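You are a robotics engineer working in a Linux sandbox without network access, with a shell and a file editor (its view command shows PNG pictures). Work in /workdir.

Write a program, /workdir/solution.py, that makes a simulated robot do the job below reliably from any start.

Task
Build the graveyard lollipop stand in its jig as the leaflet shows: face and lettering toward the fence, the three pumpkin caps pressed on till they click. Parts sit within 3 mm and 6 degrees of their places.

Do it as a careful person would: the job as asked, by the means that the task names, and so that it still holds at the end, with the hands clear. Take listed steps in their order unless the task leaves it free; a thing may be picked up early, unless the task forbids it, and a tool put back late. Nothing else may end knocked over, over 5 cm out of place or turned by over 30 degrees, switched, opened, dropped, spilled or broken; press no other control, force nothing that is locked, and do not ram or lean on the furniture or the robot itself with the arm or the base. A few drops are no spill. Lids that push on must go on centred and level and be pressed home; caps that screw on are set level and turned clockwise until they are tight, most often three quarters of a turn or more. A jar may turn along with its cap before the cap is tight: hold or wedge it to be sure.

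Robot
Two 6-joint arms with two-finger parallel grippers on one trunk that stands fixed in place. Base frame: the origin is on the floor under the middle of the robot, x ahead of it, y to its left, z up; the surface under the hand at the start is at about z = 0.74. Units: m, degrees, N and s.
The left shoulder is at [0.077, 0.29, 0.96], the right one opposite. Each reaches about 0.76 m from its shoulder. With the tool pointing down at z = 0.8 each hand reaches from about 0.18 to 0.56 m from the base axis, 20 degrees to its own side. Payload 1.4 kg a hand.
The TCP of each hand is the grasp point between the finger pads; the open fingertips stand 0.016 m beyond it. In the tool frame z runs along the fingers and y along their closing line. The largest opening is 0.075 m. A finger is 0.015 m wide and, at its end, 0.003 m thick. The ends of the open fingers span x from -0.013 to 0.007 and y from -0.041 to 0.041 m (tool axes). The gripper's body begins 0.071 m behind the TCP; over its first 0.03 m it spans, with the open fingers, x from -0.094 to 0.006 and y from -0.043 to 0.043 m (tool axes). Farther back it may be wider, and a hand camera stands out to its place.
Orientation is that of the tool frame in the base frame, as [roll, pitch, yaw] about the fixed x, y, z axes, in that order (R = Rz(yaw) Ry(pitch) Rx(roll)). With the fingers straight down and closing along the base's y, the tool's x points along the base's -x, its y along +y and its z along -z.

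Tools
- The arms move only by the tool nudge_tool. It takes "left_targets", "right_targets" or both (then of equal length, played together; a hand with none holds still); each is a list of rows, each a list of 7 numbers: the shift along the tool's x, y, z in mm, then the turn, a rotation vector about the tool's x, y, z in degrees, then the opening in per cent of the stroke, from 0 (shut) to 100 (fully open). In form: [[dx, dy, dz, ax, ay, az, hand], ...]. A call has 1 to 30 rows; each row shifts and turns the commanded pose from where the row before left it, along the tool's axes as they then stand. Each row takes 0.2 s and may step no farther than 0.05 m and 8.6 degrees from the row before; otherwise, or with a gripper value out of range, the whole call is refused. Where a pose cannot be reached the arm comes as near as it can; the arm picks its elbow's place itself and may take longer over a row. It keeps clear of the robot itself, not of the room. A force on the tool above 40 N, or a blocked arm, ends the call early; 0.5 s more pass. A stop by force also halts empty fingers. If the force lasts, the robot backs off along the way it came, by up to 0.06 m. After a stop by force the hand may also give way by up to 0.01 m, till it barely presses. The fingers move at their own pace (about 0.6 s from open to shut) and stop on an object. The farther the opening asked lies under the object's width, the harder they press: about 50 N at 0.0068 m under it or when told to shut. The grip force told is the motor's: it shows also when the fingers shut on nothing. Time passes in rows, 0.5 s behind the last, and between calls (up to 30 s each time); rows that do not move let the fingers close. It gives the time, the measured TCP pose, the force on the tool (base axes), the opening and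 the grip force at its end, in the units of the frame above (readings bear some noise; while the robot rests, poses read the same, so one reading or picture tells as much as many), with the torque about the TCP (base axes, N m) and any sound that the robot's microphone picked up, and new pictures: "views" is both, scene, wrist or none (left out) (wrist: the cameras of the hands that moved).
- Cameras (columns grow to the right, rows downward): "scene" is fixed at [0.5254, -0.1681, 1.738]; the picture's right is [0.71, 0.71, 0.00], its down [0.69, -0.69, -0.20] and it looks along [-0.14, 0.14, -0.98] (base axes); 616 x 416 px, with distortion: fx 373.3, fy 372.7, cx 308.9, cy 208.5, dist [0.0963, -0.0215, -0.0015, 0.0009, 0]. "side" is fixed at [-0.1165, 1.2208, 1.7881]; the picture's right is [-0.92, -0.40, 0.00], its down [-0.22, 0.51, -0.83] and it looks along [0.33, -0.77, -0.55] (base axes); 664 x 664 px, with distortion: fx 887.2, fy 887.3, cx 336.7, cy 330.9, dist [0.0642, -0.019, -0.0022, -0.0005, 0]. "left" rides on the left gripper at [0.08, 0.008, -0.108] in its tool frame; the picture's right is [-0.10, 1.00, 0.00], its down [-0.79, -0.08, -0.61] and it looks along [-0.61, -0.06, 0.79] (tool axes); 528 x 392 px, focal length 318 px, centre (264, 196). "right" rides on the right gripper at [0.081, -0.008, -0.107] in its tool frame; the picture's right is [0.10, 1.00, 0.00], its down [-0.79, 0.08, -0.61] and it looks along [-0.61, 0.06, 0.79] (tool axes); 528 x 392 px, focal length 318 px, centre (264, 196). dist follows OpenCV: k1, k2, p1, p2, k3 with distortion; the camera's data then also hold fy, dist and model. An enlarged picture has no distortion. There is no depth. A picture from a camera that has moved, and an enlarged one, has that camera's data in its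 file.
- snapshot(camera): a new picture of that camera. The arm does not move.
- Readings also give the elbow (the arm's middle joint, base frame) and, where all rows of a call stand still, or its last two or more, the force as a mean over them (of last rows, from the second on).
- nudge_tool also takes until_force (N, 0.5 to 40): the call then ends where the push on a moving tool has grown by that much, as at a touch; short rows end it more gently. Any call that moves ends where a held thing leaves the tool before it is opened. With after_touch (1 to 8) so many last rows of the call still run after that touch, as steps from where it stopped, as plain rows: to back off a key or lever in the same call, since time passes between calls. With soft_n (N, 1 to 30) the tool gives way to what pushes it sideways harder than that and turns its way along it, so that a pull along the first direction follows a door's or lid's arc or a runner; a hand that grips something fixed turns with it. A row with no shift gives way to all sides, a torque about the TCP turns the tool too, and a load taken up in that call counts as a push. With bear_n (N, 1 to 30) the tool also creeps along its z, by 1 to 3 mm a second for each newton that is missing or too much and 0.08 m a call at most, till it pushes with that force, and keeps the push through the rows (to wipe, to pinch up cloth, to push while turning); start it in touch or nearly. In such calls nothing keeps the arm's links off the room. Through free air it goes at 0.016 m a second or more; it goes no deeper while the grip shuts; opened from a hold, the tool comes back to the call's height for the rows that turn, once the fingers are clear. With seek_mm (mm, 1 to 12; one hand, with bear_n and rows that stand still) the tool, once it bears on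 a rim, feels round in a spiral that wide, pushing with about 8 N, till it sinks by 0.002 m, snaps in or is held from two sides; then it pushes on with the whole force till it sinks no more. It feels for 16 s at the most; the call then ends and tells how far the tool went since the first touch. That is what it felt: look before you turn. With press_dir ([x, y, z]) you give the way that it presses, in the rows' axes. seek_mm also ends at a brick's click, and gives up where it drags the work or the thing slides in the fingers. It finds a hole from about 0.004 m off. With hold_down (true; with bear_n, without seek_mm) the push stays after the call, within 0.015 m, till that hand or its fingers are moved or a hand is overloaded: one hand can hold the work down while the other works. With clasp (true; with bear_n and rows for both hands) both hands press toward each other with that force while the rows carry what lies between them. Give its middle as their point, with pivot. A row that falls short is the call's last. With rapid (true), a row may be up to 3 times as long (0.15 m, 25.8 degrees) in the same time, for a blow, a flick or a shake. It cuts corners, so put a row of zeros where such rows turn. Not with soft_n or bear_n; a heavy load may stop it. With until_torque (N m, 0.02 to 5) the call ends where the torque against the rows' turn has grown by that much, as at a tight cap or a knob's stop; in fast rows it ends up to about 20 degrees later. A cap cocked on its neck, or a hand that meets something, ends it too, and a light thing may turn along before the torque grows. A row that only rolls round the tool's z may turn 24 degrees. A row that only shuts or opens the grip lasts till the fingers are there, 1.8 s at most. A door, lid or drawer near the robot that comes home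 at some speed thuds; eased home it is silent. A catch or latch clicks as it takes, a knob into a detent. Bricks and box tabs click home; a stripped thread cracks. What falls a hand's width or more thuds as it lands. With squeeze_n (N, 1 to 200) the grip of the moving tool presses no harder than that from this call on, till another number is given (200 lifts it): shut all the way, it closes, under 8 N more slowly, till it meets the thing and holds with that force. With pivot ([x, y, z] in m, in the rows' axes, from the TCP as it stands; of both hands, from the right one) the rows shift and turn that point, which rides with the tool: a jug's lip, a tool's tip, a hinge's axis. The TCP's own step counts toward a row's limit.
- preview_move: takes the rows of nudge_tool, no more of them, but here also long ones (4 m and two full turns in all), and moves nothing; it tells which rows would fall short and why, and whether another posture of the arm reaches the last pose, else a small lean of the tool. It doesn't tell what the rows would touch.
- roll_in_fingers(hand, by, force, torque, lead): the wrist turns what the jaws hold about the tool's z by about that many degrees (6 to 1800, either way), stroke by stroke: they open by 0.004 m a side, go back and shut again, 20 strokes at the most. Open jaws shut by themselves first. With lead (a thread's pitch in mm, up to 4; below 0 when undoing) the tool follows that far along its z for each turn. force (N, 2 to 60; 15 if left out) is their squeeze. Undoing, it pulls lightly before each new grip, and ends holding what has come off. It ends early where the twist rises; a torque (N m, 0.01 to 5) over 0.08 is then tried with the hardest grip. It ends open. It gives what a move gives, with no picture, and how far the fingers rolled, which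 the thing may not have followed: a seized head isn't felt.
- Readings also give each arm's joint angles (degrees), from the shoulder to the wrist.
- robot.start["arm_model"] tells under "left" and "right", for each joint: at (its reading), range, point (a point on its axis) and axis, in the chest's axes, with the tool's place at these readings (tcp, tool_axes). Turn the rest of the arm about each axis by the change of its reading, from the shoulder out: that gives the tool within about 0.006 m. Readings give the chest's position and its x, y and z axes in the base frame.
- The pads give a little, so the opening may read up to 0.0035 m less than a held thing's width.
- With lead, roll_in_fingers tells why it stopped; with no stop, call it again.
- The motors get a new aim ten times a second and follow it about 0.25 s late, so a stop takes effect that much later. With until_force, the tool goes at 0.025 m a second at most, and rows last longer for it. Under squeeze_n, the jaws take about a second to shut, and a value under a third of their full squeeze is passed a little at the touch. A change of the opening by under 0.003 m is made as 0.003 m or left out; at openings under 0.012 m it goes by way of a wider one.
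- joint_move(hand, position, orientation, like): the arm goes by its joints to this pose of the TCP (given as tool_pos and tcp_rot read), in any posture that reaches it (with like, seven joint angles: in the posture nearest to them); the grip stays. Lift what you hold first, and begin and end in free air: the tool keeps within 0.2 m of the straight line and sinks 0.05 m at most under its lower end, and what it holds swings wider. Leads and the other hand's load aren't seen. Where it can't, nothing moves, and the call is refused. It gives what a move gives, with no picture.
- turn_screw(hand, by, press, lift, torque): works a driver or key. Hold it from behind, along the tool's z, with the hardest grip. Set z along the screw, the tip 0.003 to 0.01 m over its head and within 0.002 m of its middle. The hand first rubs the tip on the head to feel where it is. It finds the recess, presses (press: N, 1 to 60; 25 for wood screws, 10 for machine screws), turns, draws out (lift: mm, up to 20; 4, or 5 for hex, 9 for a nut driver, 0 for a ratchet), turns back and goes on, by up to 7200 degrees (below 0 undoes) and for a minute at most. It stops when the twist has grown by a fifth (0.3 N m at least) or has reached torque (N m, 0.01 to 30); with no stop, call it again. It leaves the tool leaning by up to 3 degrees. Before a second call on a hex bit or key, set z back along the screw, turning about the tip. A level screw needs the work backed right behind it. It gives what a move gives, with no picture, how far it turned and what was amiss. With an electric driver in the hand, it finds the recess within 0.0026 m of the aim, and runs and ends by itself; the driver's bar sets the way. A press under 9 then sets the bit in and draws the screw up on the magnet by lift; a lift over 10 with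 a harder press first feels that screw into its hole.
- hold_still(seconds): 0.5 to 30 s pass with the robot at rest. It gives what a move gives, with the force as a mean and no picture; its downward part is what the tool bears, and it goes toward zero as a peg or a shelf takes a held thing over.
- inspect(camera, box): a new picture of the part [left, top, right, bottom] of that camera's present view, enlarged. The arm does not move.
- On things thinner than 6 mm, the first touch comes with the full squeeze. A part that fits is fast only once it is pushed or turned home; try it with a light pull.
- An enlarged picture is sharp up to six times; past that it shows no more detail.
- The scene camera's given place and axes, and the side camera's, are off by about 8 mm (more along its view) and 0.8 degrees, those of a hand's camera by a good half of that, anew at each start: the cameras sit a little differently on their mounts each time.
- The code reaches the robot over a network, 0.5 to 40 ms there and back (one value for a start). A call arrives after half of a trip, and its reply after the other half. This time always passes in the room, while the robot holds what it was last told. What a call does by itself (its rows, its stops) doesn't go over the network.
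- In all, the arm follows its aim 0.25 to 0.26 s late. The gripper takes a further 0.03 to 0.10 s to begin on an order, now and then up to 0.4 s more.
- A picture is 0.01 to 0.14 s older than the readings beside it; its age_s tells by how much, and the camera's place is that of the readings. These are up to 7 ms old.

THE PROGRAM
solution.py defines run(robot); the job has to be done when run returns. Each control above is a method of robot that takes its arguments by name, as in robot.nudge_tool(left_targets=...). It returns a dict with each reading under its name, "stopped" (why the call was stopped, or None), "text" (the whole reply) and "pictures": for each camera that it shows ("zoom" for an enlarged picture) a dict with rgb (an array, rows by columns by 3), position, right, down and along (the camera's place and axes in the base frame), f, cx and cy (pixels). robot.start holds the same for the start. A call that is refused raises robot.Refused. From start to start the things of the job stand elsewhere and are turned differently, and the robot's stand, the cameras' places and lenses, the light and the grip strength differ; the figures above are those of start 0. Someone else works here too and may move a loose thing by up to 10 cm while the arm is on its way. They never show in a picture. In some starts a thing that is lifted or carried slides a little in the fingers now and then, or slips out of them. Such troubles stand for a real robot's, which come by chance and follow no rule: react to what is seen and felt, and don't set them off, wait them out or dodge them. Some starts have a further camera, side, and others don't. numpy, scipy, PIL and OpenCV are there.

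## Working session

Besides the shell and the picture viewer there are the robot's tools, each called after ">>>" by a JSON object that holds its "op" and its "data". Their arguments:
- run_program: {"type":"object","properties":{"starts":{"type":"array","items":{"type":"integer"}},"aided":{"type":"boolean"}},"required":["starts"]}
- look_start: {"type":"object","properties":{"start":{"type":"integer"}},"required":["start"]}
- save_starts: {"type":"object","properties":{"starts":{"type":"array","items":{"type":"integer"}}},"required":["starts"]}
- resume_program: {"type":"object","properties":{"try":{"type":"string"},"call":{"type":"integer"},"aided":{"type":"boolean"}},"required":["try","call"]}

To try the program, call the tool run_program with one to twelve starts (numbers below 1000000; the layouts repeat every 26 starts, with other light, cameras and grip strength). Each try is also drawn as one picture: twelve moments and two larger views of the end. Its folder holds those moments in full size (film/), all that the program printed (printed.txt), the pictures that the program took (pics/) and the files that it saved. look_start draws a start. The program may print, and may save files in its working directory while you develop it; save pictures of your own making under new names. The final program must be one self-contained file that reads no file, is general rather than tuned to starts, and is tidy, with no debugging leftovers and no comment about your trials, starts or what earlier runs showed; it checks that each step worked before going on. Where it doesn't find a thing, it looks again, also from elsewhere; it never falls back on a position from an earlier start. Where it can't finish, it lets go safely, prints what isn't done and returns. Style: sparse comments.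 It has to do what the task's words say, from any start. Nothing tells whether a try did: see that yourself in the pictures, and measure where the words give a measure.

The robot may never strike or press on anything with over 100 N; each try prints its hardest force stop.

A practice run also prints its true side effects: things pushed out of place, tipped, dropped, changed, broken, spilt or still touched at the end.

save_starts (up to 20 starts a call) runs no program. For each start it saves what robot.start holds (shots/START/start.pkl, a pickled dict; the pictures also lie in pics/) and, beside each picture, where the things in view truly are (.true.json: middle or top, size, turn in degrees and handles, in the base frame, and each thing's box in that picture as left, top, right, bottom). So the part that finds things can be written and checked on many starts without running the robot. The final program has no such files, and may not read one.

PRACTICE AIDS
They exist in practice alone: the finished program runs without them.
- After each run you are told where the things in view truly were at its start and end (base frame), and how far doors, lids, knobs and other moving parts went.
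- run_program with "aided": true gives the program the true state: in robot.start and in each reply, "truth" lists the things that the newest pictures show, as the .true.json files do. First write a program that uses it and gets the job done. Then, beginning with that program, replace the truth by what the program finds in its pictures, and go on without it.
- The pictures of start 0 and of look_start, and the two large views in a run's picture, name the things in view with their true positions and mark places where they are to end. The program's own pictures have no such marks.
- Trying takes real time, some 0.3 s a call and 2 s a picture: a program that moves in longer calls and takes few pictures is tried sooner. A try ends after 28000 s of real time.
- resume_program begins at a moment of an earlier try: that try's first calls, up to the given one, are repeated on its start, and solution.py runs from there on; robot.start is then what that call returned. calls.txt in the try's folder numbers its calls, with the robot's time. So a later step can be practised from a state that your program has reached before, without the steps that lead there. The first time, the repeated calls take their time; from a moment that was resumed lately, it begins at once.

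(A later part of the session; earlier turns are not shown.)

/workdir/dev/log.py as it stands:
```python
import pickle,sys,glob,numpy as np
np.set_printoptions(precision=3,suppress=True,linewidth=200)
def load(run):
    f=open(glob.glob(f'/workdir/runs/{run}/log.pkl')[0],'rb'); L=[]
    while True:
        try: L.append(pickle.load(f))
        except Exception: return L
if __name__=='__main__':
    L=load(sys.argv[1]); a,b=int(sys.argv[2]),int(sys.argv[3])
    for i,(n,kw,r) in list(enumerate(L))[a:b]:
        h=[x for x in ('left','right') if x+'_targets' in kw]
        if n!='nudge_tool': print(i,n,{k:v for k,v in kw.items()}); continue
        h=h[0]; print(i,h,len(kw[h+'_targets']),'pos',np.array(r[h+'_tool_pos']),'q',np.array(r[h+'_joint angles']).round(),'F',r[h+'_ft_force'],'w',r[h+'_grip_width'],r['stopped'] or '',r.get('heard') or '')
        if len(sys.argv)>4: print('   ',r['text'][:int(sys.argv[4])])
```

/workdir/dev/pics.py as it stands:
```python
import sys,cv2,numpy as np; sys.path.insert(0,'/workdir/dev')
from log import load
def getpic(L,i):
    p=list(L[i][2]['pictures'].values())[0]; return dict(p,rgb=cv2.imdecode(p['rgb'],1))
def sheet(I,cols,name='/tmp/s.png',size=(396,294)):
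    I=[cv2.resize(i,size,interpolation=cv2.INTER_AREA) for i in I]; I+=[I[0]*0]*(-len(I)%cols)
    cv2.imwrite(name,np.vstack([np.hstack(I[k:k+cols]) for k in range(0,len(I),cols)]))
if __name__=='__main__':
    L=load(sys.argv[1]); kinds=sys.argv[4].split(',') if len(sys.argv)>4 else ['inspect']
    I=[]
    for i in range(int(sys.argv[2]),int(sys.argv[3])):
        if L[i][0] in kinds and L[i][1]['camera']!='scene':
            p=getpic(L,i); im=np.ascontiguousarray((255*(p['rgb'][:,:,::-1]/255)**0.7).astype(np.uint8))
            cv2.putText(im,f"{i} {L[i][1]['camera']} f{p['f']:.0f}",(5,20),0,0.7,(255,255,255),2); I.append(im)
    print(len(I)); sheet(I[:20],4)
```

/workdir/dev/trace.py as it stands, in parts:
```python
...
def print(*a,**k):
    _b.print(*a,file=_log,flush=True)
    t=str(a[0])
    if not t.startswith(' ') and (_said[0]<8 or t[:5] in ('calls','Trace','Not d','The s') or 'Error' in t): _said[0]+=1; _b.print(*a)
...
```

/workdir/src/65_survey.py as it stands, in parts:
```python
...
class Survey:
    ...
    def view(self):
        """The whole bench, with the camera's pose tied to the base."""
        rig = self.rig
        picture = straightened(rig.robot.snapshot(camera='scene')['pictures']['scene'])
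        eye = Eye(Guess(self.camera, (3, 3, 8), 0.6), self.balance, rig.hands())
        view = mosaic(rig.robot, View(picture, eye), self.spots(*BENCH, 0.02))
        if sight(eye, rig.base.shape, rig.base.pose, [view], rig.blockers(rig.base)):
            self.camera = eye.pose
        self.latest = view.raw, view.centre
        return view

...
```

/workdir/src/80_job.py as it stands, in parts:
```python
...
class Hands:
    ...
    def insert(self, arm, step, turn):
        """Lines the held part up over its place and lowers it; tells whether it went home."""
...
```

>>> {"op": "run_program", "data": {"starts": [528,533,788,793]}}

```text
start 528: the program ran to its end; ended at 765 s after 432 calls; force stops 0; side effects: none; picture: runs/055_start528/film.png
truly, at the start (base frame, m): pegged tree half middle [0.551, -0.314, 0.816], turned -100.0 degrees; forked tree half middle [0.618, -0.326, 0.817], turned -100.0 degrees; round gravestone middle [0.406, -0.329, 0.782], turned -100.0 degrees; cross gravestone middle [0.475, -0.341, 0.788], turned -100.0 degrees; pointed gravestone middle [0.42, -0.25, 0.786], turned -100.0 degrees; plywood ghost middle [0.489, -0.262, 0.796], turned -100.0 degrees; fence post middle [0.323, -0.031, 0.768], turned 158.0 degrees; fence post middle [0.372, 0.045, 0.768], turned -68.0 degrees; fence post middle [0.46, 0.081, 0.768], turned 7.0 degrees; fence rail middle [0.443, -0.063, 0.756], turned -73.0 degrees; yellow ball lollipop middle [0.321, 0.185, 0.748], turned 66.0 degrees; purple ball lollipop middle [0.717, -0.001, 0.748], turned 161.0 degrees; red ball lollipop middle [0.716, 0.126, 0.748], turned -172.0 degrees; pumpkin cap middle [0.479, 0.274, 0.771], turned -90.0 degrees; pumpkin cap middle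 [0.544, 0.274, 0.771], turned -90.0 degrees; pumpkin cap middle [0.609, 0.274, 0.771], turned -90.0 degrees
truly, at the end (base frame, m): pegged tree half middle [0.551, -0.314, 0.816], turned -100.0 degrees; forked tree half middle [0.618, -0.326, 0.817], turned -100.0 degrees; round gravestone middle [0.406, -0.329, 0.782], turned -100.0 degrees; cross gravestone middle [0.475, -0.341, 0.788], turned -100.0 degrees; pointed gravestone middle [0.42, -0.25, 0.786], turned -100.0 degrees; plywood ghost middle [0.489, -0.262, 0.796], turned -100.0 degrees; fence post middle [0.323, -0.031, 0.768], turned 158.0 degrees; fence post middle [0.372, 0.045, 0.768], turned -68.0 degrees; fence post middle [0.46, 0.081, 0.768], turned 7.0 degrees; fence rail middle [0.443, -0.063, 0.756], turned -73.0 degrees; yellow ball lollipop middle [0.321, 0.185, 0.748], turned 66.0 degrees; purple ball lollipop middle [0.332, -0.131, 0.789], turned 119.0 degrees; red ball lollipop middle [0.343, 0.286, 0.748], turned 168.0 degrees; pumpkin cap middle [0.479, 0.274, 0.771], turned -90.0 degrees; pumpkin cap middle [0.544, 0.274, 0.771], turned -90.0 degrees; pumpkin cap middle [0.609, 0.274, 0.771], turned -90.0 degrees
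stop
Not done: pegged, forked, yellow, purple, red, ghost, round, pointed, cross, post, post, post, rail, cap, cap, cap
calls 432 real 761 in calls 504

start 533: the program ran to its end; ended at 674 s after 353 calls; force stops 0; side effects: none; picture: runs/055_start533/film.png
truly, at the start (base frame, m): pegged tree half middle [0.546, -0.364, 0.816], turned -97.0 degrees; forked tree half middle [0.614, -0.372, 0.817], turned -97.0 degrees; round gravestone middle [0.402, -0.386, 0.782], turned -97.0 degrees; cross gravestone middle [0.472, -0.395, 0.788], turned -97.0 degrees; pointed gravestone middle [0.412, -0.307, 0.786], turned -97.0 degrees; plywood ghost middle [0.481, -0.315, 0.796], turned -97.0 degrees; fence post middle [0.431, 0.029, 0.768], turned -167.0 degrees; fence post middle [0.44, 0.157, 0.768], turned 84.0 degrees; fence post middle [0.728, 0.194, 0.768], turned -150.0 degrees; fence rail middle [0.473, -0.085, 0.756], turned -90.0 degrees; yellow ball lollipop middle [0.301, 0.052, 0.748], turned 134.0 degrees; purple ball lollipop middle [0.718, -0.052, 0.752], turned 50.0 degrees; red ball lollipop middle [0.382, -0.087, 0.748], turned -110.0 degrees; pumpkin cap middle [0.524, 0.214, 0.771], turned -90.0 degrees; pumpkin cap middle [0.589, 0.214, 0.771], turned -90.0 degrees; pumpkin cap middle [0.654, 0.214, 0.771], turned -90.0 degrees
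truly, at the end (base frame, m): pegged tree half middle [0.546, -0.364, 0.816], turned -97.0 degrees; forked tree half middle [0.614, -0.372, 0.817], turned -97.0 degrees; round gravestone middle [0.402, -0.386, 0.782], turned -97.0 degrees; cross gravestone middle [0.472, -0.395, 0.788], turned -97.0 degrees; pointed gravestone middle [0.412, -0.307, 0.786], turned -97.0 degrees; plywood ghost middle [0.481, -0.315, 0.796], turned -97.0 degrees; fence post middle [0.431, 0.029, 0.768], turned -167.0 degrees; fence post middle [0.44, 0.157, 0.768], turned 84.0 degrees; fence post middle [0.728, 0.194, 0.768], turned -150.0 degrees; fence rail middle [0.473, -0.085, 0.756], turned -90.0 degrees; yellow ball lollipop middle [0.301, 0.052, 0.748], turned 134.0 degrees; purple ball lollipop middle [0.31, -0.211, 0.749], turned -169.0 degrees; red ball lollipop middle [0.382, -0.087, 0.748], turned -110.0 degrees; pumpkin cap middle [0.524, 0.214, 0.771], turned -90.0 degrees; pumpkin cap middle [0.589, 0.214, 0.771], turned -90.0 degrees; pumpkin cap middle [0.654, 0.214, 0.771], turned -90.0 degrees
the purple is not where it was
stop
Not done: pegged, forked, yellow, purple, red, ghost, round, pointed, cross, post, post, post, rail, cap, cap, cap
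calls 353 real 637 in calls 415

start 788: the program ran to its end; ended at 976 s after 564 calls; force stops 0; side effects: none; picture: runs/055_start788/film.png
truly, at the start (base frame, m): pegged tree half middle [0.551, -0.314, 0.816], turned -100.0 degrees; forked tree half middle [0.618, -0.326, 0.817], turned -100.0 degrees; round gravestone middle [0.406, -0.329, 0.782], turned -100.0 degrees; cross gravestone middle [0.475, -0.341, 0.788], turned -100.0 degrees; pointed gravestone middle [0.42, -0.25, 0.786], turned -100.0 degrees; plywood ghost middle [0.489, -0.263, 0.796], turned -100.0 degrees; fence post middle [0.323, -0.031, 0.768], turned 158.0 degrees; fence post middle [0.372, 0.045, 0.768], turned -68.0 degrees; fence post middle [0.46, 0.081, 0.768], turned 7.0 degrees; fence rail middle [0.443, -0.064, 0.756], turned -73.0 degrees; yellow ball lollipop middle [0.321, 0.185, 0.748], turned 66.0 degrees; purple ball lollipop middle [0.717, -0.001, 0.748], turned 161.0 degrees; red ball lollipop middle [0.716, 0.126, 0.748], turned -172.0 degrees; pumpkin cap middle [0.479, 0.274, 0.771], turned -90.0 degrees; pumpkin cap middle [0.544, 0.274, 0.771], turned -90.0 degrees; pumpkin cap middle [0.609, 0.274, 0.771], turned -90.0 degrees
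truly, at the end (base frame, m): pegged tree half middle [0.551, -0.314, 0.816], turned -100.0 degrees; forked tree half middle [0.618, -0.326, 0.817], turned -100.0 degrees; round gravestone middle [0.406, -0.329, 0.782], turned -100.0 degrees; cross gravestone middle [0.475, -0.341, 0.788], turned -100.0 degrees; pointed gravestone middle [0.42, -0.25, 0.786], turned -100.0 degrees; plywood ghost middle [0.489, -0.263, 0.796], turned -100.0 degrees; fence post middle [0.323, -0.031, 0.768], turned 158.0 degrees; fence post middle [0.372, 0.045, 0.768], turned -68.0 degrees; fence post middle [0.46, 0.081, 0.768], turned 7.0 degrees; fence rail middle [0.443, -0.064, 0.756], turned -73.0 degrees; yellow ball lollipop middle [0.321, 0.185, 0.748], turned 66.0 degrees; purple ball lollipop middle [0.315, -0.151, 0.748], turned -58.0 degrees; red ball lollipop middle [0.343, 0.285, 0.749], turned -170.0 degrees; pumpkin cap middle [0.479, 0.274, 0.771], turned -90.0 degrees; pumpkin cap middle [0.544, 0.274, 0.771], turned -90.0 degrees; pumpkin cap middle [0.609, 0.274, 0.771], turned -90.0 degrees
no proper hold of the purple
out of reach
no proper hold of the purple
stop
Not done: pegged, forked, yellow, purple, red, ghost, round, pointed, cross, post, post, post, rail, cap, cap, cap
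calls 564 real 906 in calls 612

start 793: the program ran to its end; ended at 1308 s after 759 calls; force stops 0; side effects: none; picture: runs/055_start793/film.png
truly, at the start (base frame, m): pegged tree half middle [0.546, -0.364, 0.816], turned -97.0 degrees; forked tree half middle [0.614, -0.372, 0.817], turned -97.0 degrees; round gravestone middle [0.402, -0.386, 0.782], turned -97.0 degrees; cross gravestone middle [0.472, -0.395, 0.788], turned -97.0 degrees; pointed gravestone middle [0.412, -0.307, 0.786], turned -97.0 degrees; plywood ghost middle [0.481, -0.315, 0.796], turned -97.0 degrees; fence post middle [0.431, 0.029, 0.768], turned -167.0 degrees; fence post middle [0.44, 0.157, 0.768], turned 84.0 degrees; fence post middle [0.728, 0.194, 0.768], turned -150.0 degrees; fence rail middle [0.473, -0.085, 0.756], turned -90.0 degrees; yellow ball lollipop middle [0.301, 0.052, 0.748], turned 134.0 degrees; purple ball lollipop middle [0.718, -0.052, 0.752], turned 50.0 degrees; red ball lollipop middle [0.382, -0.087, 0.748], turned -110.0 degrees; pumpkin cap middle [0.524, 0.214, 0.771], turned -90.0 degrees; pumpkin cap middle [0.589, 0.214, 0.771], turned -90.0 degrees; pumpkin cap middle [0.654, 0.214, 0.771], turned -90.0 degrees
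truly, at the end (base frame, m): pegged tree half middle [0.546, -0.364, 0.816], turned -97.0 degrees; forked tree half middle [0.614, -0.372, 0.817], turned -97.0 degrees; round gravestone middle [0.402, -0.386, 0.782], turned -97.0 degrees; cross gravestone middle [0.472, -0.395, 0.788], turned -97.0 degrees; pointed gravestone middle [0.412, -0.307, 0.786], turned -97.0 degrees; plywood ghost middle [0.481, -0.315, 0.796], turned -97.0 degrees; fence post middle [0.431, 0.029, 0.768], turned -167.0 degrees; fence post middle [0.44, 0.157, 0.768], turned 84.0 degrees; fence post middle [0.728, 0.194, 0.768], turned -150.0 degrees; fence rail middle [0.473, -0.085, 0.756], turned -90.0 degrees; yellow ball lollipop middle [0.301, 0.052, 0.748], turned 134.0 degrees; purple ball lollipop middle [0.331, 0.198, 0.748], turned -146.0 degrees; red ball lollipop middle [0.382, -0.087, 0.748], turned -110.0 degrees; pumpkin cap middle [0.524, 0.214, 0.771], turned -90.0 degrees; pumpkin cap middle [0.589, 0.214, 0.771], turned -90.0 degrees; pumpkin cap middle [0.654, 0.214, 0.771], turned -90.0 degrees
the purple is not where it seemed to be
the purple is nowhere to be seen
the purple is not where it seemed to be
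the purple is nowhere to be seen
the purple is not where it seemed to be
the purple is nowhere to be seen
the purple is not where it was
stop
Not done: pegged, forked, yellow, purple, red, ghost, round, pointed, cross, post, post, post, rail, cap, cap, cap
calls 759 real 1134 in calls 813
```

```bash
cd /workdir; for s in 528 788 533 793; do echo == $s; sed -n '/checkpoint w/,$p' runs/055_start$s/trace.txt | grep -v " fit \|survey lost: \[\]\|rough\|let_go\|present\|recover" | sed 's/np.float64//; s/array//' | cut -c1-120; done
```

```text
== 528
  checkpoint w call 136
  [144] examine red [108. 199. -15.] tilt 83
      stretched 1.0
  [158] pick left red w26 play 24 tilt 45 at [-2.  2. 89.]
    shut [ 0.   0.  -0.1] [-0.   0.8 -0.   0.2  0.3 -0. ] F [ 0.6 -0.9 -0.3] w 26.6 
  [208] set_down left
    down 0 [-0.3 -2.3 -0.3 -0.2  0.1 -0.3] F [-0.3 -0.2  1.3] w 26.6 
  [245] examine purple [127.  71. -15.] tilt 83
      stretched 8.8
      sweep left 0.11 -1.5 1.8 -20 58
  [260] sweep left purple 0.11
    beside 0 [-0.5  2.7 -0.7 -0.1  0.  -0.1] F [-1.3  0.3  0.9] w 0.0 
    swept 0 [ 1.6 -4.5  0.9  0.5  0.2  0. ] F [0.  0.2 0.6] w 0.0 
    find purple ((0.87), ([102.,  87., -15.]), 83)
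  [296] examine purple [102.  87. -15.] tilt 83
      stretched 9.2
      sweep left 0.11 -2.8 3.4 -8 56
  [311] sweep left purple 0.11
    beside 0 [-0.2 -0.3  0.6 -0.  -0.  -0. ] F [-0.9  0.4 -0.6] w 0.0 
    swept 0 [ 0.5 -2.1 -0.7  0.3  0.3  0.1] F [-0.5  0.1  0.4] w 0.0 
    find purple ((0.36), ([ 99., 123., -15.]), 83)
  [346] survey lost: ['purple']
  [346] seek 
    find purple ((0.69), ([ 99., 125., -15.]), 83)
  [353] examine purple [ 99. 125. -15.] tilt 83
      stretched 1.3
  [365] pick left purple w26 play 24 tilt 47 at [-3.  1. 90.]
    shut [-0.7  0.   0.7] [-0.6  0.2  0.6 -0.  -0.6 -0.1] F [ 0.6  0.2 -1.2] w 25.2 
  [400] set_down left
    down 0 [-3.1 -1.1 -0.8  0.   0.4 -0.3] F [0.6 0.  1.3] w 25.1 
    fallen purple 0.39
stop
Not done: pegged, forked, yellow, purple, red, ghost, round, pointed, cross, post, post, post, rail, cap, cap, cap
calls 432 real 761 in calls 504
== 788
  checkpoint w call 140
  [145] examine red [108. 199. -15.] tilt 83
      stretched 1.1
  [159] pick left red w26 play 14 tilt 48 at [-3.  1. 90.]
    shut [ 0.1 -0.  -0.4] [ 0.5 -0.4 -0.2 -0.1 -0.  -0.1] F [0.2 0.2 0.5] w 25.7 
  [198] set_down left
    down 0 [-1.9 -0.1 -0.5 -0.1  0.6  0.1] F [-1.5  0.2  3.3] w 25.7 
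  [225] examine purple [126.  71. -15.] tilt 83
      stretched 8.9
      sweep left 0.11 -1.4 1.8 -20 58
  [240] sweep left purple 0.11
    beside 0 [ 2.5 -3.8  1.1 -0.1 -0.2  0.1] F [ 1.9 -0.9 -1.3] w 0.0 
    swept 0 [-1.2 -2.8 -1.4  0.4  0.3  0.1] F [-0.2  0.4  0.4] w 0.0 
    find purple ((0.93), ([143., 149., -15.]), 83)
  [275] examine purple [143. 149. -15.] tilt 83
      stretched 3.7
  [290] pick left purple w4 play 14 tilt 44 at [-6.  2. 52.]
    shut [-0.4 -0.  -0.4] [-0.3 -1.4 -0.6 -0.   0.  -0.1] F [-2.5  1.4  0.8] w 0.0 
no proper hold of the purple
    find purple ((0.89), ([164., 128., -15.]), 83)
  [332] examine purple [164. 128. -15.] tilt 83
      stretched 4.5
  [347] pick left purple w4 play 10 tilt 49 at [-5.  4. 46.]
out of reach
  [387] examine purple [166. 128. -14.] tilt 86
      stretched 4.3
  [402] pick left purple w4 play 13 tilt 52 at [-5.  1. 53.]
    shut [-0.3 -0.  -2.9] [ 0.2 -0.8 -1.8  0.2 -0.2  0. ] F [ 0.8 -1.  -0.8] w 0.0 
no proper hold of the purple
    find purple ((0.81), ([159., 126., -15.]), 83)
  [458] examine purple [159. 126. -15.] tilt 83
      stretched 3.5
  [473] pick left purple w26 play 16 tilt 62 at [-5.  1. 92.]
    shut [-2.6  0.  -1.2] [-3.4  1.4 -1.  -0.4 -0.4  0.3] F [-0.7  0.5 -0.8] w 23.7 
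  [537] set_down left
    down 0 [-3.7 -0.7 -1.2  0.3  0.4 -0.5] F [ 0.5 -0.6  1.7] w 23.4 
    fallen purple 0.55
stop
Not done: pegged, forked, yellow, purple, red, ghost, round, pointed, cross, post, post, post, rail, cap, cap, cap
calls 564 real 906 in calls 612
== 533
  checkpoint w call 131
  [137] examine purple [146.   8. -14.] tilt 83
      stretched 4.7
      sweep right 0.11 0.2 1.0 -24 58
  [151] sweep right purple -0.11
    beside 0 [-0.8  0.3 -0.  -0.   0.  -0. ] F [-0.4 -0.5 -0.2] w 0.0 
    swept 0 [ 0.4  1.9  0.2  0.1 -0.  -0. ] F [-0.3 -0.1 -0.7] w 0.0 
    find purple ((0.98), ([144.,  -2., -15.]), 83)
  [186] examine purple [144.  -2. -15.] tilt 83
      stretched 6.3
      sweep right 0.11 -1.4 2.2 -20 58
  [201] sweep right purple -0.11
    beside 0 [-1.3 -0.7 -0.4  0.3 -0.  -0. ] F [ 1.7  0.3 -0.1] w 0.0 
    swept 0 [ 0.7  2.8  0.6 -0.   0.1  0.3] F [0.2 0.5 1.6] w 0.0 
    find purple ((0.26), ([141., -40., -15.]), 83)
  [237] survey lost: ['purple']
  [237] seek 
    find purple ((0.34), ([145., -39., -14.]), 83)
    find purple ((0.46), ([144., -42., -15.]), 83)
  [248] examine purple [144. -42. -15.] tilt 83
      stretched 4.9
  [262] pick right purple w26 play 9 tilt 50 at [-5.  3. 93.]
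the purple is not where it was
    find purple ((1.0), ([126., -31., -16.]), 106)
  [279] examine purple [126. -31. -16.] tilt 106
      stretched 1.8
  [294] pick right purple w4 play 26 tilt 57 at [-4.  2.  3.]
    shut [ 1.5 -0.   0.8] [ 1.6 -0.7  0.9  0.1 -0.2  0. ] F [-0.4 -0.3  0.4] w 2.5 
  [326] set_down right
    down 0 [ 0.2 -0.2  1.5 -0.3 -0.8  0.4] F [-0.5 -0.4  1.1] w 2.5 
stop
Not done: pegged, forked, yellow, purple, red, ghost, round, pointed, cross, post, post, post, rail, cap, cap, cap
calls 353 real 637 in calls 415
== 793
  checkpoint w call 137
  [145] examine purple [146.   8. -15.] tilt 83
      stretched 3.7
      sweep right 0.11 -0.2 1.7 -24 58
  [159] sweep right purple -0.11
    beside 0 [-0.7 -1.1 -0.7  0.2  0.3  0.1] F [ 1.1 -0.1  0.4] w 0.0 
    swept 0 [ 0.3  1.1 -0.5 -0.4 -0.3  0. ] F [-0.4 -0.3 -0.2] w 0.0 
    find purple None
  [195] survey lost: ['purple']
  [195] seek 
    find purple ((0.37), ([149., -48., -14.]), 83)
    find purple ((0.57), ([149., -52., -14.]), 83)
  [206] examine purple [149. -52. -14.] tilt 83
the purple is not where it seemed to be
    find purple None
  [231] survey lost: ['purple']
  [231] seek 
    find purple None
    find purple None
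    find purple None
    find purple ((0.36), ([170., -56., -15.]), 82)
    find purple None
    find purple None
    find purple None
    find purple None
    find purple None
    find purple None
    find purple None
    find purple None
    find purple None
    find purple None
    find purple None
    find purple None
    find purple None
    find purple None
    find purple None
    find purple None
    find purple None
the purple is nowhere to be seen
    find purple None
  [337] survey lost: ['purple']
  [337] seek 
    find purple ((0.32), ([151., -49., -14.]), 83)
    find purple None
    find purple ((0.45), ([150., -49., -14.]), 83)
  [353] examine purple [150. -49. -14.] tilt 83
the purple is not where it seemed to be
    find purple None
  [384] survey lost: ['purple']
  [384] seek 
    find purple None
    find purple None
    find purple ((0.27), ([168., -30., -14.]), 83)
    find purple None
    find purple None
    find purple ((0.28), ([162., -60., -14.]), 83)
    find purple None
    find purple None
    find purple None
    find purple ((0.34), ([167., -48., -15.]), 84)
    find purple None
    find purple None
    find purple None
    find purple None
    find purple None
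    find purple None
    find purple None
    find purple None
    find purple None
    find purple None
    find purple None
the purple is nowhere to be seen
    find purple None
  [485] survey lost: ['purple']
  [485] seek 
    find purple None
    find purple ((0.28), ([154., -48., -15.]), 83)
    find purple ((0.54), ([148., -54., -14.]), 83)
  [501] examine purple [148. -54. -14.] tilt 83
the purple is not where it seemed to be
    find purple None
  [526] survey lost: ['purple']
  [526] seek 
    find purple None
    find purple ((0.42), ([149., -42., -15.]), 83)
    find purple None
    find purple None
    find purple None
    find purple ((0.15), ([162., -75., -15.]), 83)
    find purple None
    find purple None
    find purple ((0.35), ([167., -51., -15.]), 84)
    find purple None
    find purple None
    find purple None
    find purple None
    find purple None
    find purple None
    find purple None
    find purple None
    find purple None
    find purple None
    find purple None
    find purple None
the purple is nowhere to be seen
    find purple None
  [626] survey lost: ['purple']
  [626] seek 
    find purple ((0.41), ([151., -51., -14.]), 83)
    find purple ((0.75), ([151., -51., -15.]), 83)
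  [638] examine purple [151. -51. -15.] tilt 83
      stretched 2.0
  [650] pick right purple w26 play 16 tilt 57 at [-2.  2. 92.]
the purple is not where it was
    find purple ((1.05), ([131., -42., -16.]), 108)
  [673] examine purple [131. -42. -16.] tilt 108
      stretched 1.0
  [688] pick right purple w4 play 30 tilt 46 at [-3. -3. 50.]
    shut [ 0.4 -0.   0.1] [-4.  -0.9 -1.   0.  -0.5  0.3] F [2.3 0.4 0.7] w 3.0 
  [728] set_down right
    down 0 [ 1.6  1.3 -0.9 -0.1  0.  -0.2] F [0.5 0.3 0.3] w 3.0 
    fallen purple 0.56
stop
Not done: pegged, forked, yellow, purple, red, ghost, round, pointed, cross, post, post, post, rail, cap, cap, cap
calls 759 real 1134 in calls 813
```

```bash
cd /workdir && cat > /tmp/g.py <<'E'
import sys,cv2,numpy as np; sys.path.insert(0,'/workdir/dev')
from log import load
from pics import *
I=[]
for spec in sys.argv[1:]:
    run,a,b=spec.split(':'); L=load(run)
    for i in range(int(a),min(int(b),len(L)-1)):
        if L[i][0] in ('inspect','snapshot') and L[i][1]['camera']!='scene' and L[i+1][0]!='inspect':
            p=getpic(L,i); im=np.ascontiguousarray((255*(p['rgb'][:,:,::-1]/255)**0.7).astype(np.uint8))
            cv2.putText(im,f"{run[9:]} {i} {L[i][1]['camera']}",(5,20),0,0.7,(255,255,255),2); I.append(im)
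print(len(I)); sheet(I[:20],4,size=(352,261))
E
python3 /tmp/g.py 055_start528:260:290 055_start528:311:340 055_start788:240:270 055_start533:151:180 055_start793:159:222; cat src/62_fallen.py; sed -n 1,135p src/65_survey.py
```

```text
24
# ------------------------------------------------------------ fallen parts

@functools.lru_cache(None)
def facets(kind, count=360):
    """Points spread evenly over a part's surface, with their normals and materials."""
    shape = SHAPES[kind]
    hulls = [ConvexHull(corners) for corners in shape.corners]
    T = np.vstack([hull.points[hull.simplices] for hull in hulls])
    normals = np.vstack([hull.equations[:, :3] for hull in hulls])
    materials = np.repeat(shape.materials, [hull.nsimplex for hull in hulls])
    area = np.cumsum(norm(np.cross(T[:, 1] - T[:, 0], T[:, 2] - T[:, 0]), axis=1))
    k = np.searchsorted(area, (np.arange(count) + 0.5) / count * area[-1])
    X = (RNG.dirichlet((1, 1, 1), count)[..., None] * T[k]).sum(1)
    outer = shape.distance(X + 0.5 * MM * normals[k]) > 0
    return X[outer].astype(np.float32), normals[k][outer].astype(np.float32), materials[k][outer]


def silhouettes(view, solids):
    """Mask of the (shape, pose) solids in a view."""
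    mask = np.zeros(view.size[::-1], np.float32)
    for shape, pose in solids:
        for corners in shape.corners:
            local = apply(inv(view.eye.pose) @ pose, corners)
            if local[:, 2].min() > 0.02:
                cv2.fillConvexPoly(mask, cv2.convexHull(view.pixels(local).astype(np.int32)), 1)
    return mask


def changes(view, raw, centre):
    """How surely each pixel of a view differs, by more than a shadow, from an earlier picture."""
    before = cv2.warpAffine(raw, np.c_[np.eye(2), view.centre - centre], tuple(view.size),
                            borderMode=cv2.BORDER_REPLICATE)
    change = cv2.GaussianBlur(np.log((view.raw + 8.0) / (before + 8.0)), (0, 0), 1.0).astype(np.float32)
    return np.clip(np.hypot(change.std(2) / 0.05, change.mean(2) / 0.4) - 0.8, 0, 1)


class Evidence:
    """How far each pixel of a view speaks for or against a part; those that show other solids say nothing."""

    def __init__(self, kind, view, solids, changed=None):
        self.kind, self.view = kind, view
        free = 1 - silhouettes(view, [*solids, *view.eye.blockers])
        ground = np.max([view.colour(material) for material in ('bench', 'pine', 'green')], 0) + 0.05
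        self.votes = {}
        for material in set(facets(kind)[2]):
            like = view.colour(material) / (view.colour(material) + ground)
            self.votes[material] = free * (like - 0.45 if changed is None else changed * (like + 0.15) - 0.45)

    def score(self, poses, blur):
        """The votes on the part's silhouette at each pose, blurred by so many metres."""
        view, (X, normals, materials) = self.view, facets(self.kind)
        poses = (inv(view.eye.pose) @ poses).astype(np.float32)
        pixels = blur * view.f / np.median(poses[:, 2, 3])
        blurred = [(materials == material, cv2.GaussianBlur(votes, (0, 0), pixels))
                   for material, votes in self.votes.items()]
        scores = []
        for local in np.array_split(poses, len(poses) // 1000 + 1):
            uv = view.pixels(X @ local[:, :3, :3].transpose(0, 2, 1) + local[:, None, :3, 3])
            facing = np.maximum(-np.einsum('ni,nij->nj', unit(local[:, :3, 3]), local[:, :3, :3]) @ normals.T, 0)
            scores.append(sum((facing[:, of] * sample(votes, uv[:, of])).sum(1) for of, votes in blurred))
        return 4 * np.concatenate(scores) / len(X)


def tumbled_poses(kind, near, evidence, count=10):
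    """The likeliest poses, however turned, of a part whose middle is near the point; and the best one's score."""
    radius, X = SHAPES[kind].radius, facets(kind)[0]
    size, middle = min(radius, 0.06), frame(None, X.mean(0))
    turns = Rotation.from_quat(RNG.standard_normal((16000, 4))).as_matrix()
    families = frame(turns, RNG.normal(near, (radius / 6, radius / 6, 0.02), (len(turns), 3)))[:, None] @ inv(middle)
    for spread, kept in zip(np.geomspace(0.2, 0.02, 12), np.geomspace(600, 150, 12).astype(int)):
        poses = families.reshape(-1, 4, 4)
        lowest = (X[::3] @ poses[:, 2, :3].T).min(0) + poses[:, 2, 3] - TABLE_Z
        scores = (np.mean([each.score(poses, spread * size / 2) for each in evidence], 0)
                  - 20 * np.maximum(-lowest, 0) - np.maximum(lowest - 0.03, 0)).reshape(len(families), -1)
        best = np.argsort(-scores.max(1))[:kept]
        poses = families[best, scores[best].argmax(1)]
        steps = RNG.normal(0, spread, (kept * 16, 6)) * np.repeat((size / 2, 1.5), 3)
        steps[::16] = 0
        families = poses[:, None] @ middle @ motion(steps).reshape(kept, 16, 4, 4) @ inv(middle)
    found = []
    for pose in poses:
        if all(np.percentile(cKDTree(apply(pose, X)).query(apply(other, X))[0], 95) > 0.002 + size / 10
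               or angle(pose[:3, 2], other[:3, 2]) > 40 for other in found):
            found.append(pose)
    return found[:count], scores.max()


# ------------------------------------------------------------------ survey

UPRIGHT, ON_BACK, ON_FRONT = np.eye(4), ry(90), ry(-90)

# Per kind: its most telling material, how high that sits on it (mm), and the ways in which it comes to rest.
LOOKS = {
    'pegged': ('bark', 35, [UPRIGHT, ON_BACK]), 'forked': ('bark', 90, [UPRIGHT, ON_BACK]),
    'ghost': ('white', 40, [UPRIGHT, ON_BACK, ON_FRONT]), 'cross': ('stone', 49, [UPRIGHT, ON_BACK]),
    'round': ('stone', 30, [UPRIGHT, ON_BACK]), 'pointed': ('stone', 30, [UPRIGHT, ON_BACK]),
    'post': ('black', 11, [UPRIGHT, ON_BACK]), 'rail': ('black', 4.5, [UPRIGHT, ON_BACK]),
    'cap': ('orange', 9, [UPRIGHT, ON_BACK, ry(145)]), 'leaflet': ('paper', 20, [ry(28.7)]),
    'rack': ('pine', 0, [UPRIGHT]), 'tray': ('pine', 0, [UPRIGHT]),
    **{colour: (colour, 90, [ry(83)]) for colour in STICK_HOLES},
}


def mosaic(robot, wide, X, zoom=3):
    """One sharp picture, pieced together from enlargements, of the part of the scene view that shows the points X."""
    uv = wide.project(X)
    uv = uv[wide.shows(uv, 0)]
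    low, high = np.floor(uv.min(0)), np.ceil(uv.max(0))
    size = tuple(int(v) for v in zoom * (high - low))
    f, centre = zoom * wide.f, zoom * (wide.centre - low)

    def paste(picture, canvas):
        k = f / picture['f']
        corner = centre - 0.5 - k * (np.array([picture['cx'], picture['cy']]) - 0.5)
        return cv2.warpAffine(picture['rgb'], np.c_[k * np.eye(2), corner], size, canvas, cv2.INTER_LINEAR,
                              cv2.BORDER_TRANSPARENT)

    canvas = paste(wide.picture, np.zeros((*size[::-1], 3), np.uint8))
    tile = wide.size / zoom
    rows = np.floor((uv[:, 1] - low[1]) / (tile[1] - 6))
    for row in np.unique(rows):
        u = uv[rows == row, 0]
        for left in np.arange(u.min(), u.max() + 1, tile[0] - 6):
            corner = np.clip((left - 3, low[1] + row * (tile[1] - 6) - 3), 0, wide.size - tile)
            box = [int(v) for v in (*corner, *(corner + tile))]
            canvas = paste(robot.inspect(camera='scene', box=box)['pictures']['zoom'], canvas)
    return View({'rgb': canvas, 'f': f, 'cx': centre[0], 'cy': centre[1]}, wide.eye)


def anchor(kind):
    return np.array([0, 0, LOOKS[kind][1] * MM])


def rested(kind, turn):
    """The pose, so turned, in which a thing stands on the level zero with its anchor over the origin."""
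    pose = turn @ frame(None, -anchor(kind))
    return shift(z=-apply(pose, np.vstack(SHAPES[kind].corners))[:, 2].min()) @ pose


def ground_level(X, supports, inset=0.0):
    """Height of the bench, or of the flat-topped things on it, under the points."""
    level = np.full(X.shape[:-1], TABLE_Z)
    for thing in supports:
        over = (np.abs(apply(inv(thing.pose), X)[..., :2]) < thing.shape.high[:2] - inset).all(-1)
        level[over] = np.maximum(level[over], thing.pose[2, 3])
    return level


def draped(kind, pose, supports):
    """A lying pose, tilted onto whatever it would cut through."""
    a, b = grid(np.arange(-40, 41, 4), np.arange(-40, 41, 4))
    about = frame(None, apply(pose, anchor(kind)))
    poses = about @ rx(a) @ ry(b) @ inv(about) @ pose
    X = apply(poses, SKINS[kind][::2])
    lift = (ground_level(X, supports, 0.002) - X[..., 2]).max(1)
    if pose[2, 2] > 0.7 or lift[len(a) // 2] < 0.003:
        return pose
    k = (lift + 0.1 * MM * np.hypot(a, b)).argmin()
    return shift(z=lift[k]) @ poses[k]


def likely_poses(thing, view, spots, blockers, turns, yaws=None, count=6):
    """The best few resting poses for a thing, by a sweep over the spots (points on what it may lie on)."""
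    kind, shape, material = thing.kind, thing.shape, LOOKS[thing.kind][0]
    size = norm(np.vstack(shape.corners) - anchor(kind), axis=1).max()
    origin, found = view.eye.pose[:3, 3], []
    view.colours.clear()
    for turn in turns:
        rest = rested(kind, turn)
        X = spots + apply(rest, anchor(kind))
        uv = view.project(X)
        ij = np.clip(uv, 0, view.size - 1).astype(int)
        fitting = view.colour(material, 2)[ij[:, 1], ij[:, 0]] * view.shows(uv)
        keep = np.argsort(-fitting)[:6000]
        keep = keep[fitting[keep] > (0.25 if material != 'pine' else -1)]
        keep = keep[~hidden(origin, X[keep], [*blockers, *view.eye.blockers])]
        cells = np.floor(spots[keep, :2] / 0.16) @ (1, 100)
        period = 360 / len(PINCHES[kind][1]) if kind in PINCHES and turn is UPRIGHT else 360
        for cell in np.unique(cells):
            at = spots[keep[cells == cell]]
            middle = at[norm(at - at.mean(0), axis=1).argmin()]
            blur = (3 if size < 0.04 else 6) * max(1, round(view.f * MM / norm(middle - origin)))
            for yaw in np.arange(0, period, max(5, 0.008 / size / DEG)) if yaws is None else yaws:
                outline = Outline(shape, frame(None, middle) @ rz(yaw) @ rest, view, (), 60, 300)
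                if len(outline):
                    poses = frame(None, at) @ rz(yaw) @ rest
                    score = outline.score(poses, blur) / len(outline)
                    found += [(score[k], poses[k]) for k in np.argsort(-score)[:4]]
    best = []
    for _, pose in sorted(found, key=lambda entry: -entry[0])[:400]:
        corners = apply(pose, box_points(shape.low, shape.high))
        if all(norm(corners - other, axis=1).max() > 0.008 + size / 5 for _, other in best):
            best.append((pose, corners))
    return [pose for pose, _ in best[:count]]


def best_fit(thing, poses, views, blockers, mm=(3, 3, 1), degrees=(1.5, 1.5, 3)):
    """The fit, begun at one of the poses, that agrees best with the views; None if there is no fair one."""
    spot, material = anchor(thing.kind), LOOKS[thing.kind][0]
    fellows = [(shape, pose) for shape, pose in blockers if shape is thing.shape]

    def distinct(fit):
        """Whether the fit is more than a known thing of that material over again."""
        X = apply(fit.pose, np.vstack([spot, facets(thing.kind)[0]]))
        within = (shape.distance(apply(inv(pose), X), shape.materials == material) < 1 * MM for shape, pose in blockers)
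        in_line = (hidden(lens, lens + 1.5 * (X - lens), fellows) for lens in (view.eye.pose[:3, 3] for view in views))
        return not any(each[0] or each.mean() > 0.3 for each in within) and any(each.mean() < 0.5 for each in in_line)

    def fair(fit):
        return fit.support > 0.5 and fit.points > 20 and distinct(fit)

    def merit(fit):
        return fit.merit * (0.85 if thing.kind == 'cap' and not thing.handled and fit.pose[2, 2] < 0.9 else 1)

    guesses = [Guess(pose, mm, degrees, frame(None, apply(pose, spot))) for pose in poses]
    fits = [Fit(thing.shape, guess, views, blockers) for guess in guesses]
    return max(filter(fair, fits), key=merit, default=None)


class Survey:
    """Keeps track of the things on the bench with the scene camera."""
```

View /tmp/s.png

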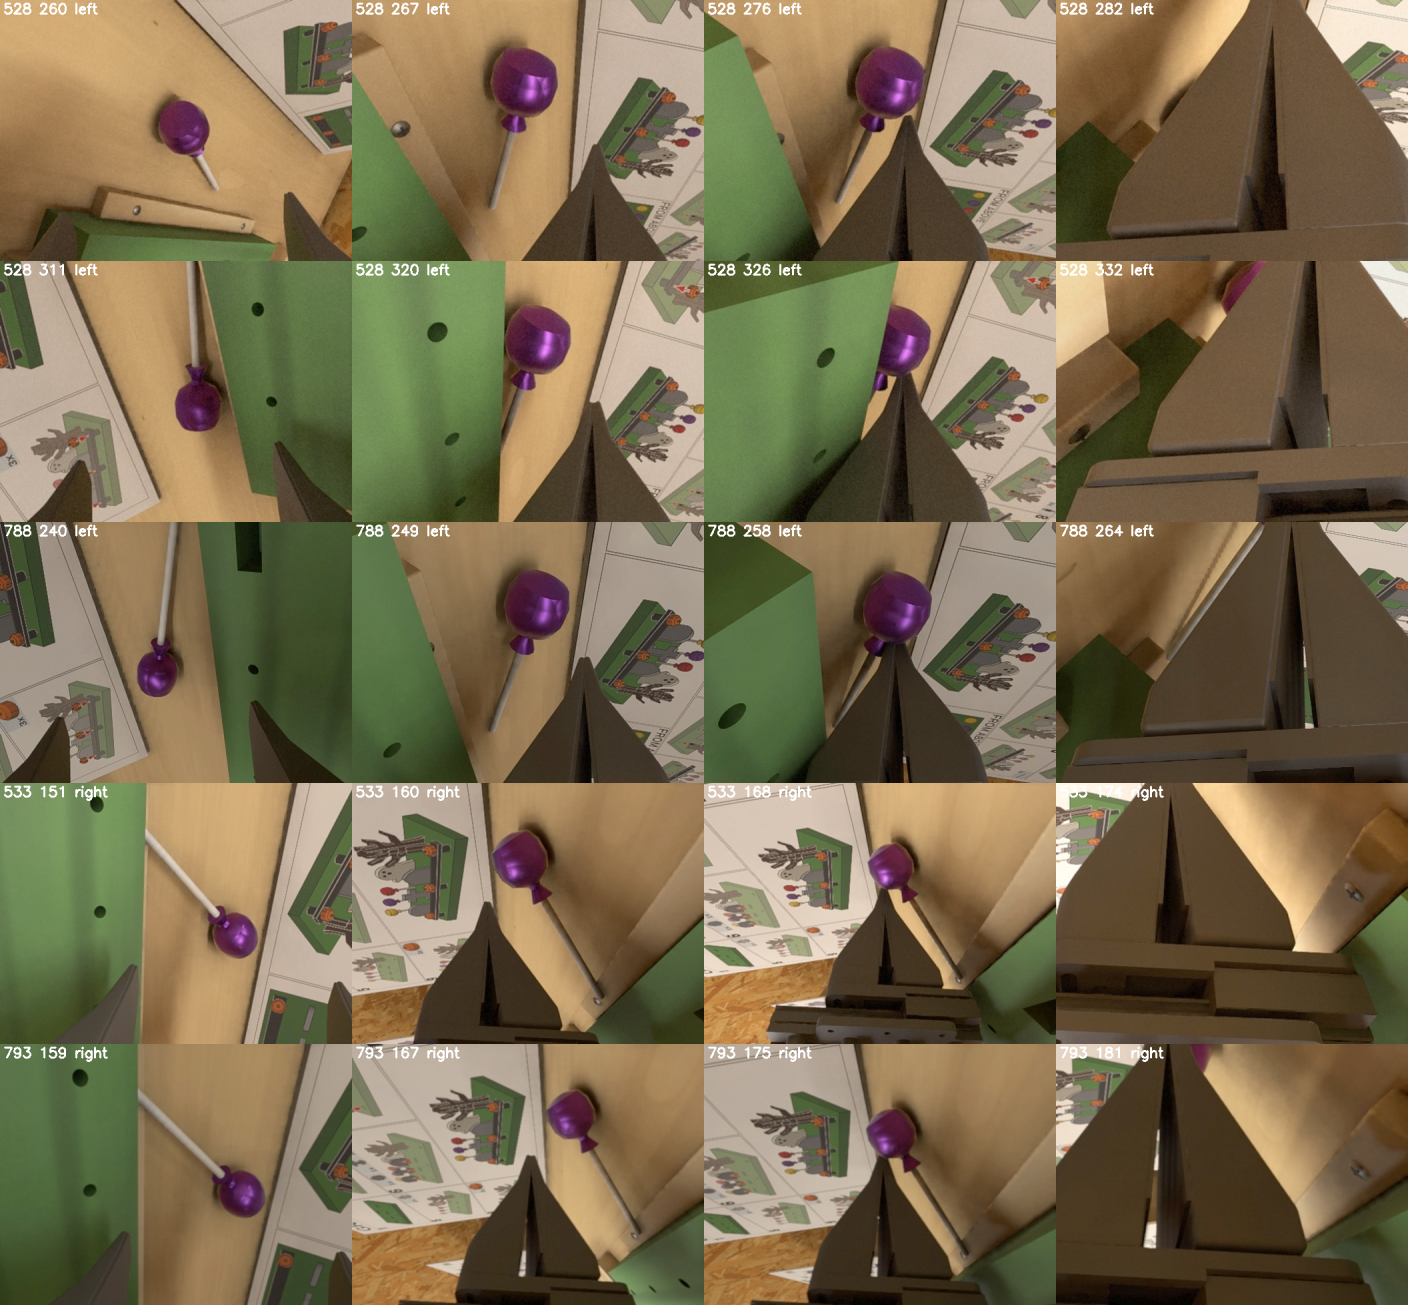

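```bash
cd /workdir && python3 /tmp/g.py 055_start793:207:222 055_start533:249:272 055_start533:280:295 055_start528:354:366; python3 - <<'E'
import cv2,glob,numpy as np
a=cv2.imread('/tmp/s.png'); f=sorted(glob.glob('/workdir/runs/055_start528/survey_*.jpg'))[-1]; b=cv2.imread(f); print(b.shape)
b=cv2.resize(b,(a.shape[1]*2//3,int(b.shape[0]*a.shape[1]*2/3/b.shape[1]))); b=np.pad(b,((0,0),(0,a.shape[1]-b.shape[1]),(0,0)))
cv2.imwrite('/tmp/s.png',np.vstack([a[:522],b]))
E
sed -n 135,260p src/65_survey.py
```

```text
9
(1023, 1296, 3)

    AREAS = {'leaflet': ((0.06, 0.28), (-0.22, 0.22)), 'rack': ((-0.28, 0.14), (-0.38, -0.16)),
             'tray': ((-0.28, 0.18), (0.14, 0.36))}

    def __init__(self, rig, parts, camera, balance):
        self.rig, self.parts, self.camera, self.balance = rig, parts, camera, balance
        self.holders = {kind: Thing(kind) for kind in self.AREAS}
        self.blocks = Thing('blocks')
        self.phantoms, self.latest = [], None
        for part in parts:
            part.racked = part.kind in RACK_PLACES
        rig.things += [*self.holders.values(), self.blocks, *parts]

    def view(self):
        """The whole bench, with the camera's pose tied to the base."""
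        rig = self.rig
        picture = straightened(rig.robot.snapshot(camera='scene')['pictures']['scene'])
        eye = Eye(Guess(self.camera, (3, 3, 8), 0.6), self.balance, rig.hands())
        view = mosaic(rig.robot, View(picture, eye), self.spots(*BENCH, 0.02))
        if sight(eye, rig.base.shape, rig.base.pose, [view], rig.blockers(rig.base)):
            self.camera = eye.pose
        self.latest = view.raw, view.centre
        return view

    def supports(self):
        return [thing for thing in self.rig.loose() if thing.kind in ('base', 'rack', 'tray')]

    def spots(self, xs, ys, step, supports=()):
        """A grid, given in the base's frame, on the bench and the supports; it leaves out the other kit."""
        x, y = grid(np.arange(*xs, step), np.arange(*ys, step))
        X = np.c_[x, y, 0 * x]
        X = apply(self.rig.base.pose, X[np.all([outside(X, *np.transpose(box) * MM) > 0 for box in OTHER_KIT], 0)])
        return np.c_[X[:, :2], ground_level(X, supports)]

    def confirm(self, thing, view):
        """Marks a thing as lost if the view shows that it has left its place."""
        if not thing.lost:
            guess = Guess(thing.pose, 1.5, 1.0, frame(None, apply(thing.pose, thing.shape.middle)))
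            fit = Fit(thing.shape, guess, [view], self.rig.blockers(thing))
            moved = norm(apply(fit.pose, thing.shape.middle) - guess.about[:3, 3]) > 0.005
            thing.lost = fit.points > 20 and (fit.support < 0.4 or moved)

    def find_holder(self, holder, view):
        racked = [part for part in self.parts if part.racked and holder.kind == 'rack']
        solids = [(holder.shape, np.eye(4))] + [(part.shape, RACK_PLACES[part.kind]) for part in racked]
        pieces = [(material, apply(pose, corners) / MM) for shape, pose in solids
                  for material, corners in zip(shape.materials, shape.corners)]
        loaded = Thing(holder.kind, shape=Shape(pieces, floor=-1)) if racked else holder
        blockers = self.rig.blockers(holder, *racked)
        poses = likely_poses(loaded, view, self.spots(*self.AREAS[holder.kind], 0.006), blockers, LOOKS[holder.kind][2],
                             np.arange(-36, 37, 3), 4)
        fit = best_fit(loaded, poses, [view], blockers, (3, 3, 0.5), (0.3, 0.3, 3))
        if fit:
            holder.put(fit.pose)
            for part in racked:
                part.put(fit.pose @ RACK_PLACES[part.kind])
        elif holder.pose is not None:
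            holder.lost = False

    def find(self, part, view):
        """Searches a view for a part."""
        spots, turns = self.spots(*BENCH, 0.003, self.supports()), LOOKS[part.kind][2]
        blocked = part.kind == 'rail' and not part.handled
        if blocked:
            spots[:, 2] = TABLE_Z - self.blocks.shape.low[2]
        blockers = self.rig.blockers(self.blocks)
        poses = likely_poses(part, view, spots, blockers, turns[:1] if part.kind in ('cap', 'rail') else turns)
        poses = [draped(part.kind, pose, self.supports()) for pose in poses
                 if all(kind != part.kind or norm(apply(pose, anchor(kind)) - at) > 0.01 for kind, at in self.phantoms)]
        fit = best_fit(part, poses, [view], blockers)
        self.trace(part, fit)  # dev
        if fit and fit.merit > 0.42:
            part.put(fit.pose)
            part.racked, part.evidence = False, None
            if blocked and self.blocks.lost:
                self.blocks.put(fit.pose)

    def solids(self, but):
        return [(part.shape, part.pose) for part in self.parts if not part.lost and part is not but]

    def find_fallen(self, part, view):
        """Searches for a part where the scene has changed since it was taken up."""
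        picture, pose = part.past
        changed = np.maximum(changes(view, *picture), silhouettes(view, [(part.shape, pose)]))
        evidence = Evidence(part.kind, view, self.solids(part), changed)
        spots = self.spots(*BENCH, 0.004) + 0.025 * UP
        votes = np.maximum(evidence.votes[LOOKS[part.kind][0]], 0)
        blur = 0.4 * part.shape.radius * view.f / norm(view.eye.pose[:3, 3] - spots[0])
        columns, rows = np.clip(view.project(spots), 0, view.size - 1).astype(int).T
        votes = cv2.GaussianBlur(votes, (0, 0), blur)[rows, columns]
        for kind, at in self.phantoms:
            votes[(kind == part.kind) & (norm(spots - at, axis=1) < 0.05)] /= 2
        poses, score = tumbled_poses(part.kind, spots[votes.argmax()], [evidence], 1)
        print('    fallen', part.kind, round(score, 2))  # dev
        if score > 0.06:
            part.put(poses[0])
            part.evidence = evidence

    def update(self, view, wanted):
        """Checks the holders and the wanted parts, and searches for those that are not where they were."""
        for thing in [*self.holders.values(), *wanted]:
            self.confirm(thing, view)
        racked = [part for part in wanted if part.racked]
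        self.holders['rack'].lost |= bool(racked) and all(part.lost for part in racked)
        for holder in self.holders.values():
            if holder.lost:
                self.find_holder(holder, view)
                for part in racked:
                    self.confirm(part, view)
        for part in sorted(wanted, key=lambda part: -part.shape.radius):
            if part.lost and part.past:
                self.find_fallen(part, view)
            if part.lost:
                self.find(part, view)
        view.colours.clear()
```

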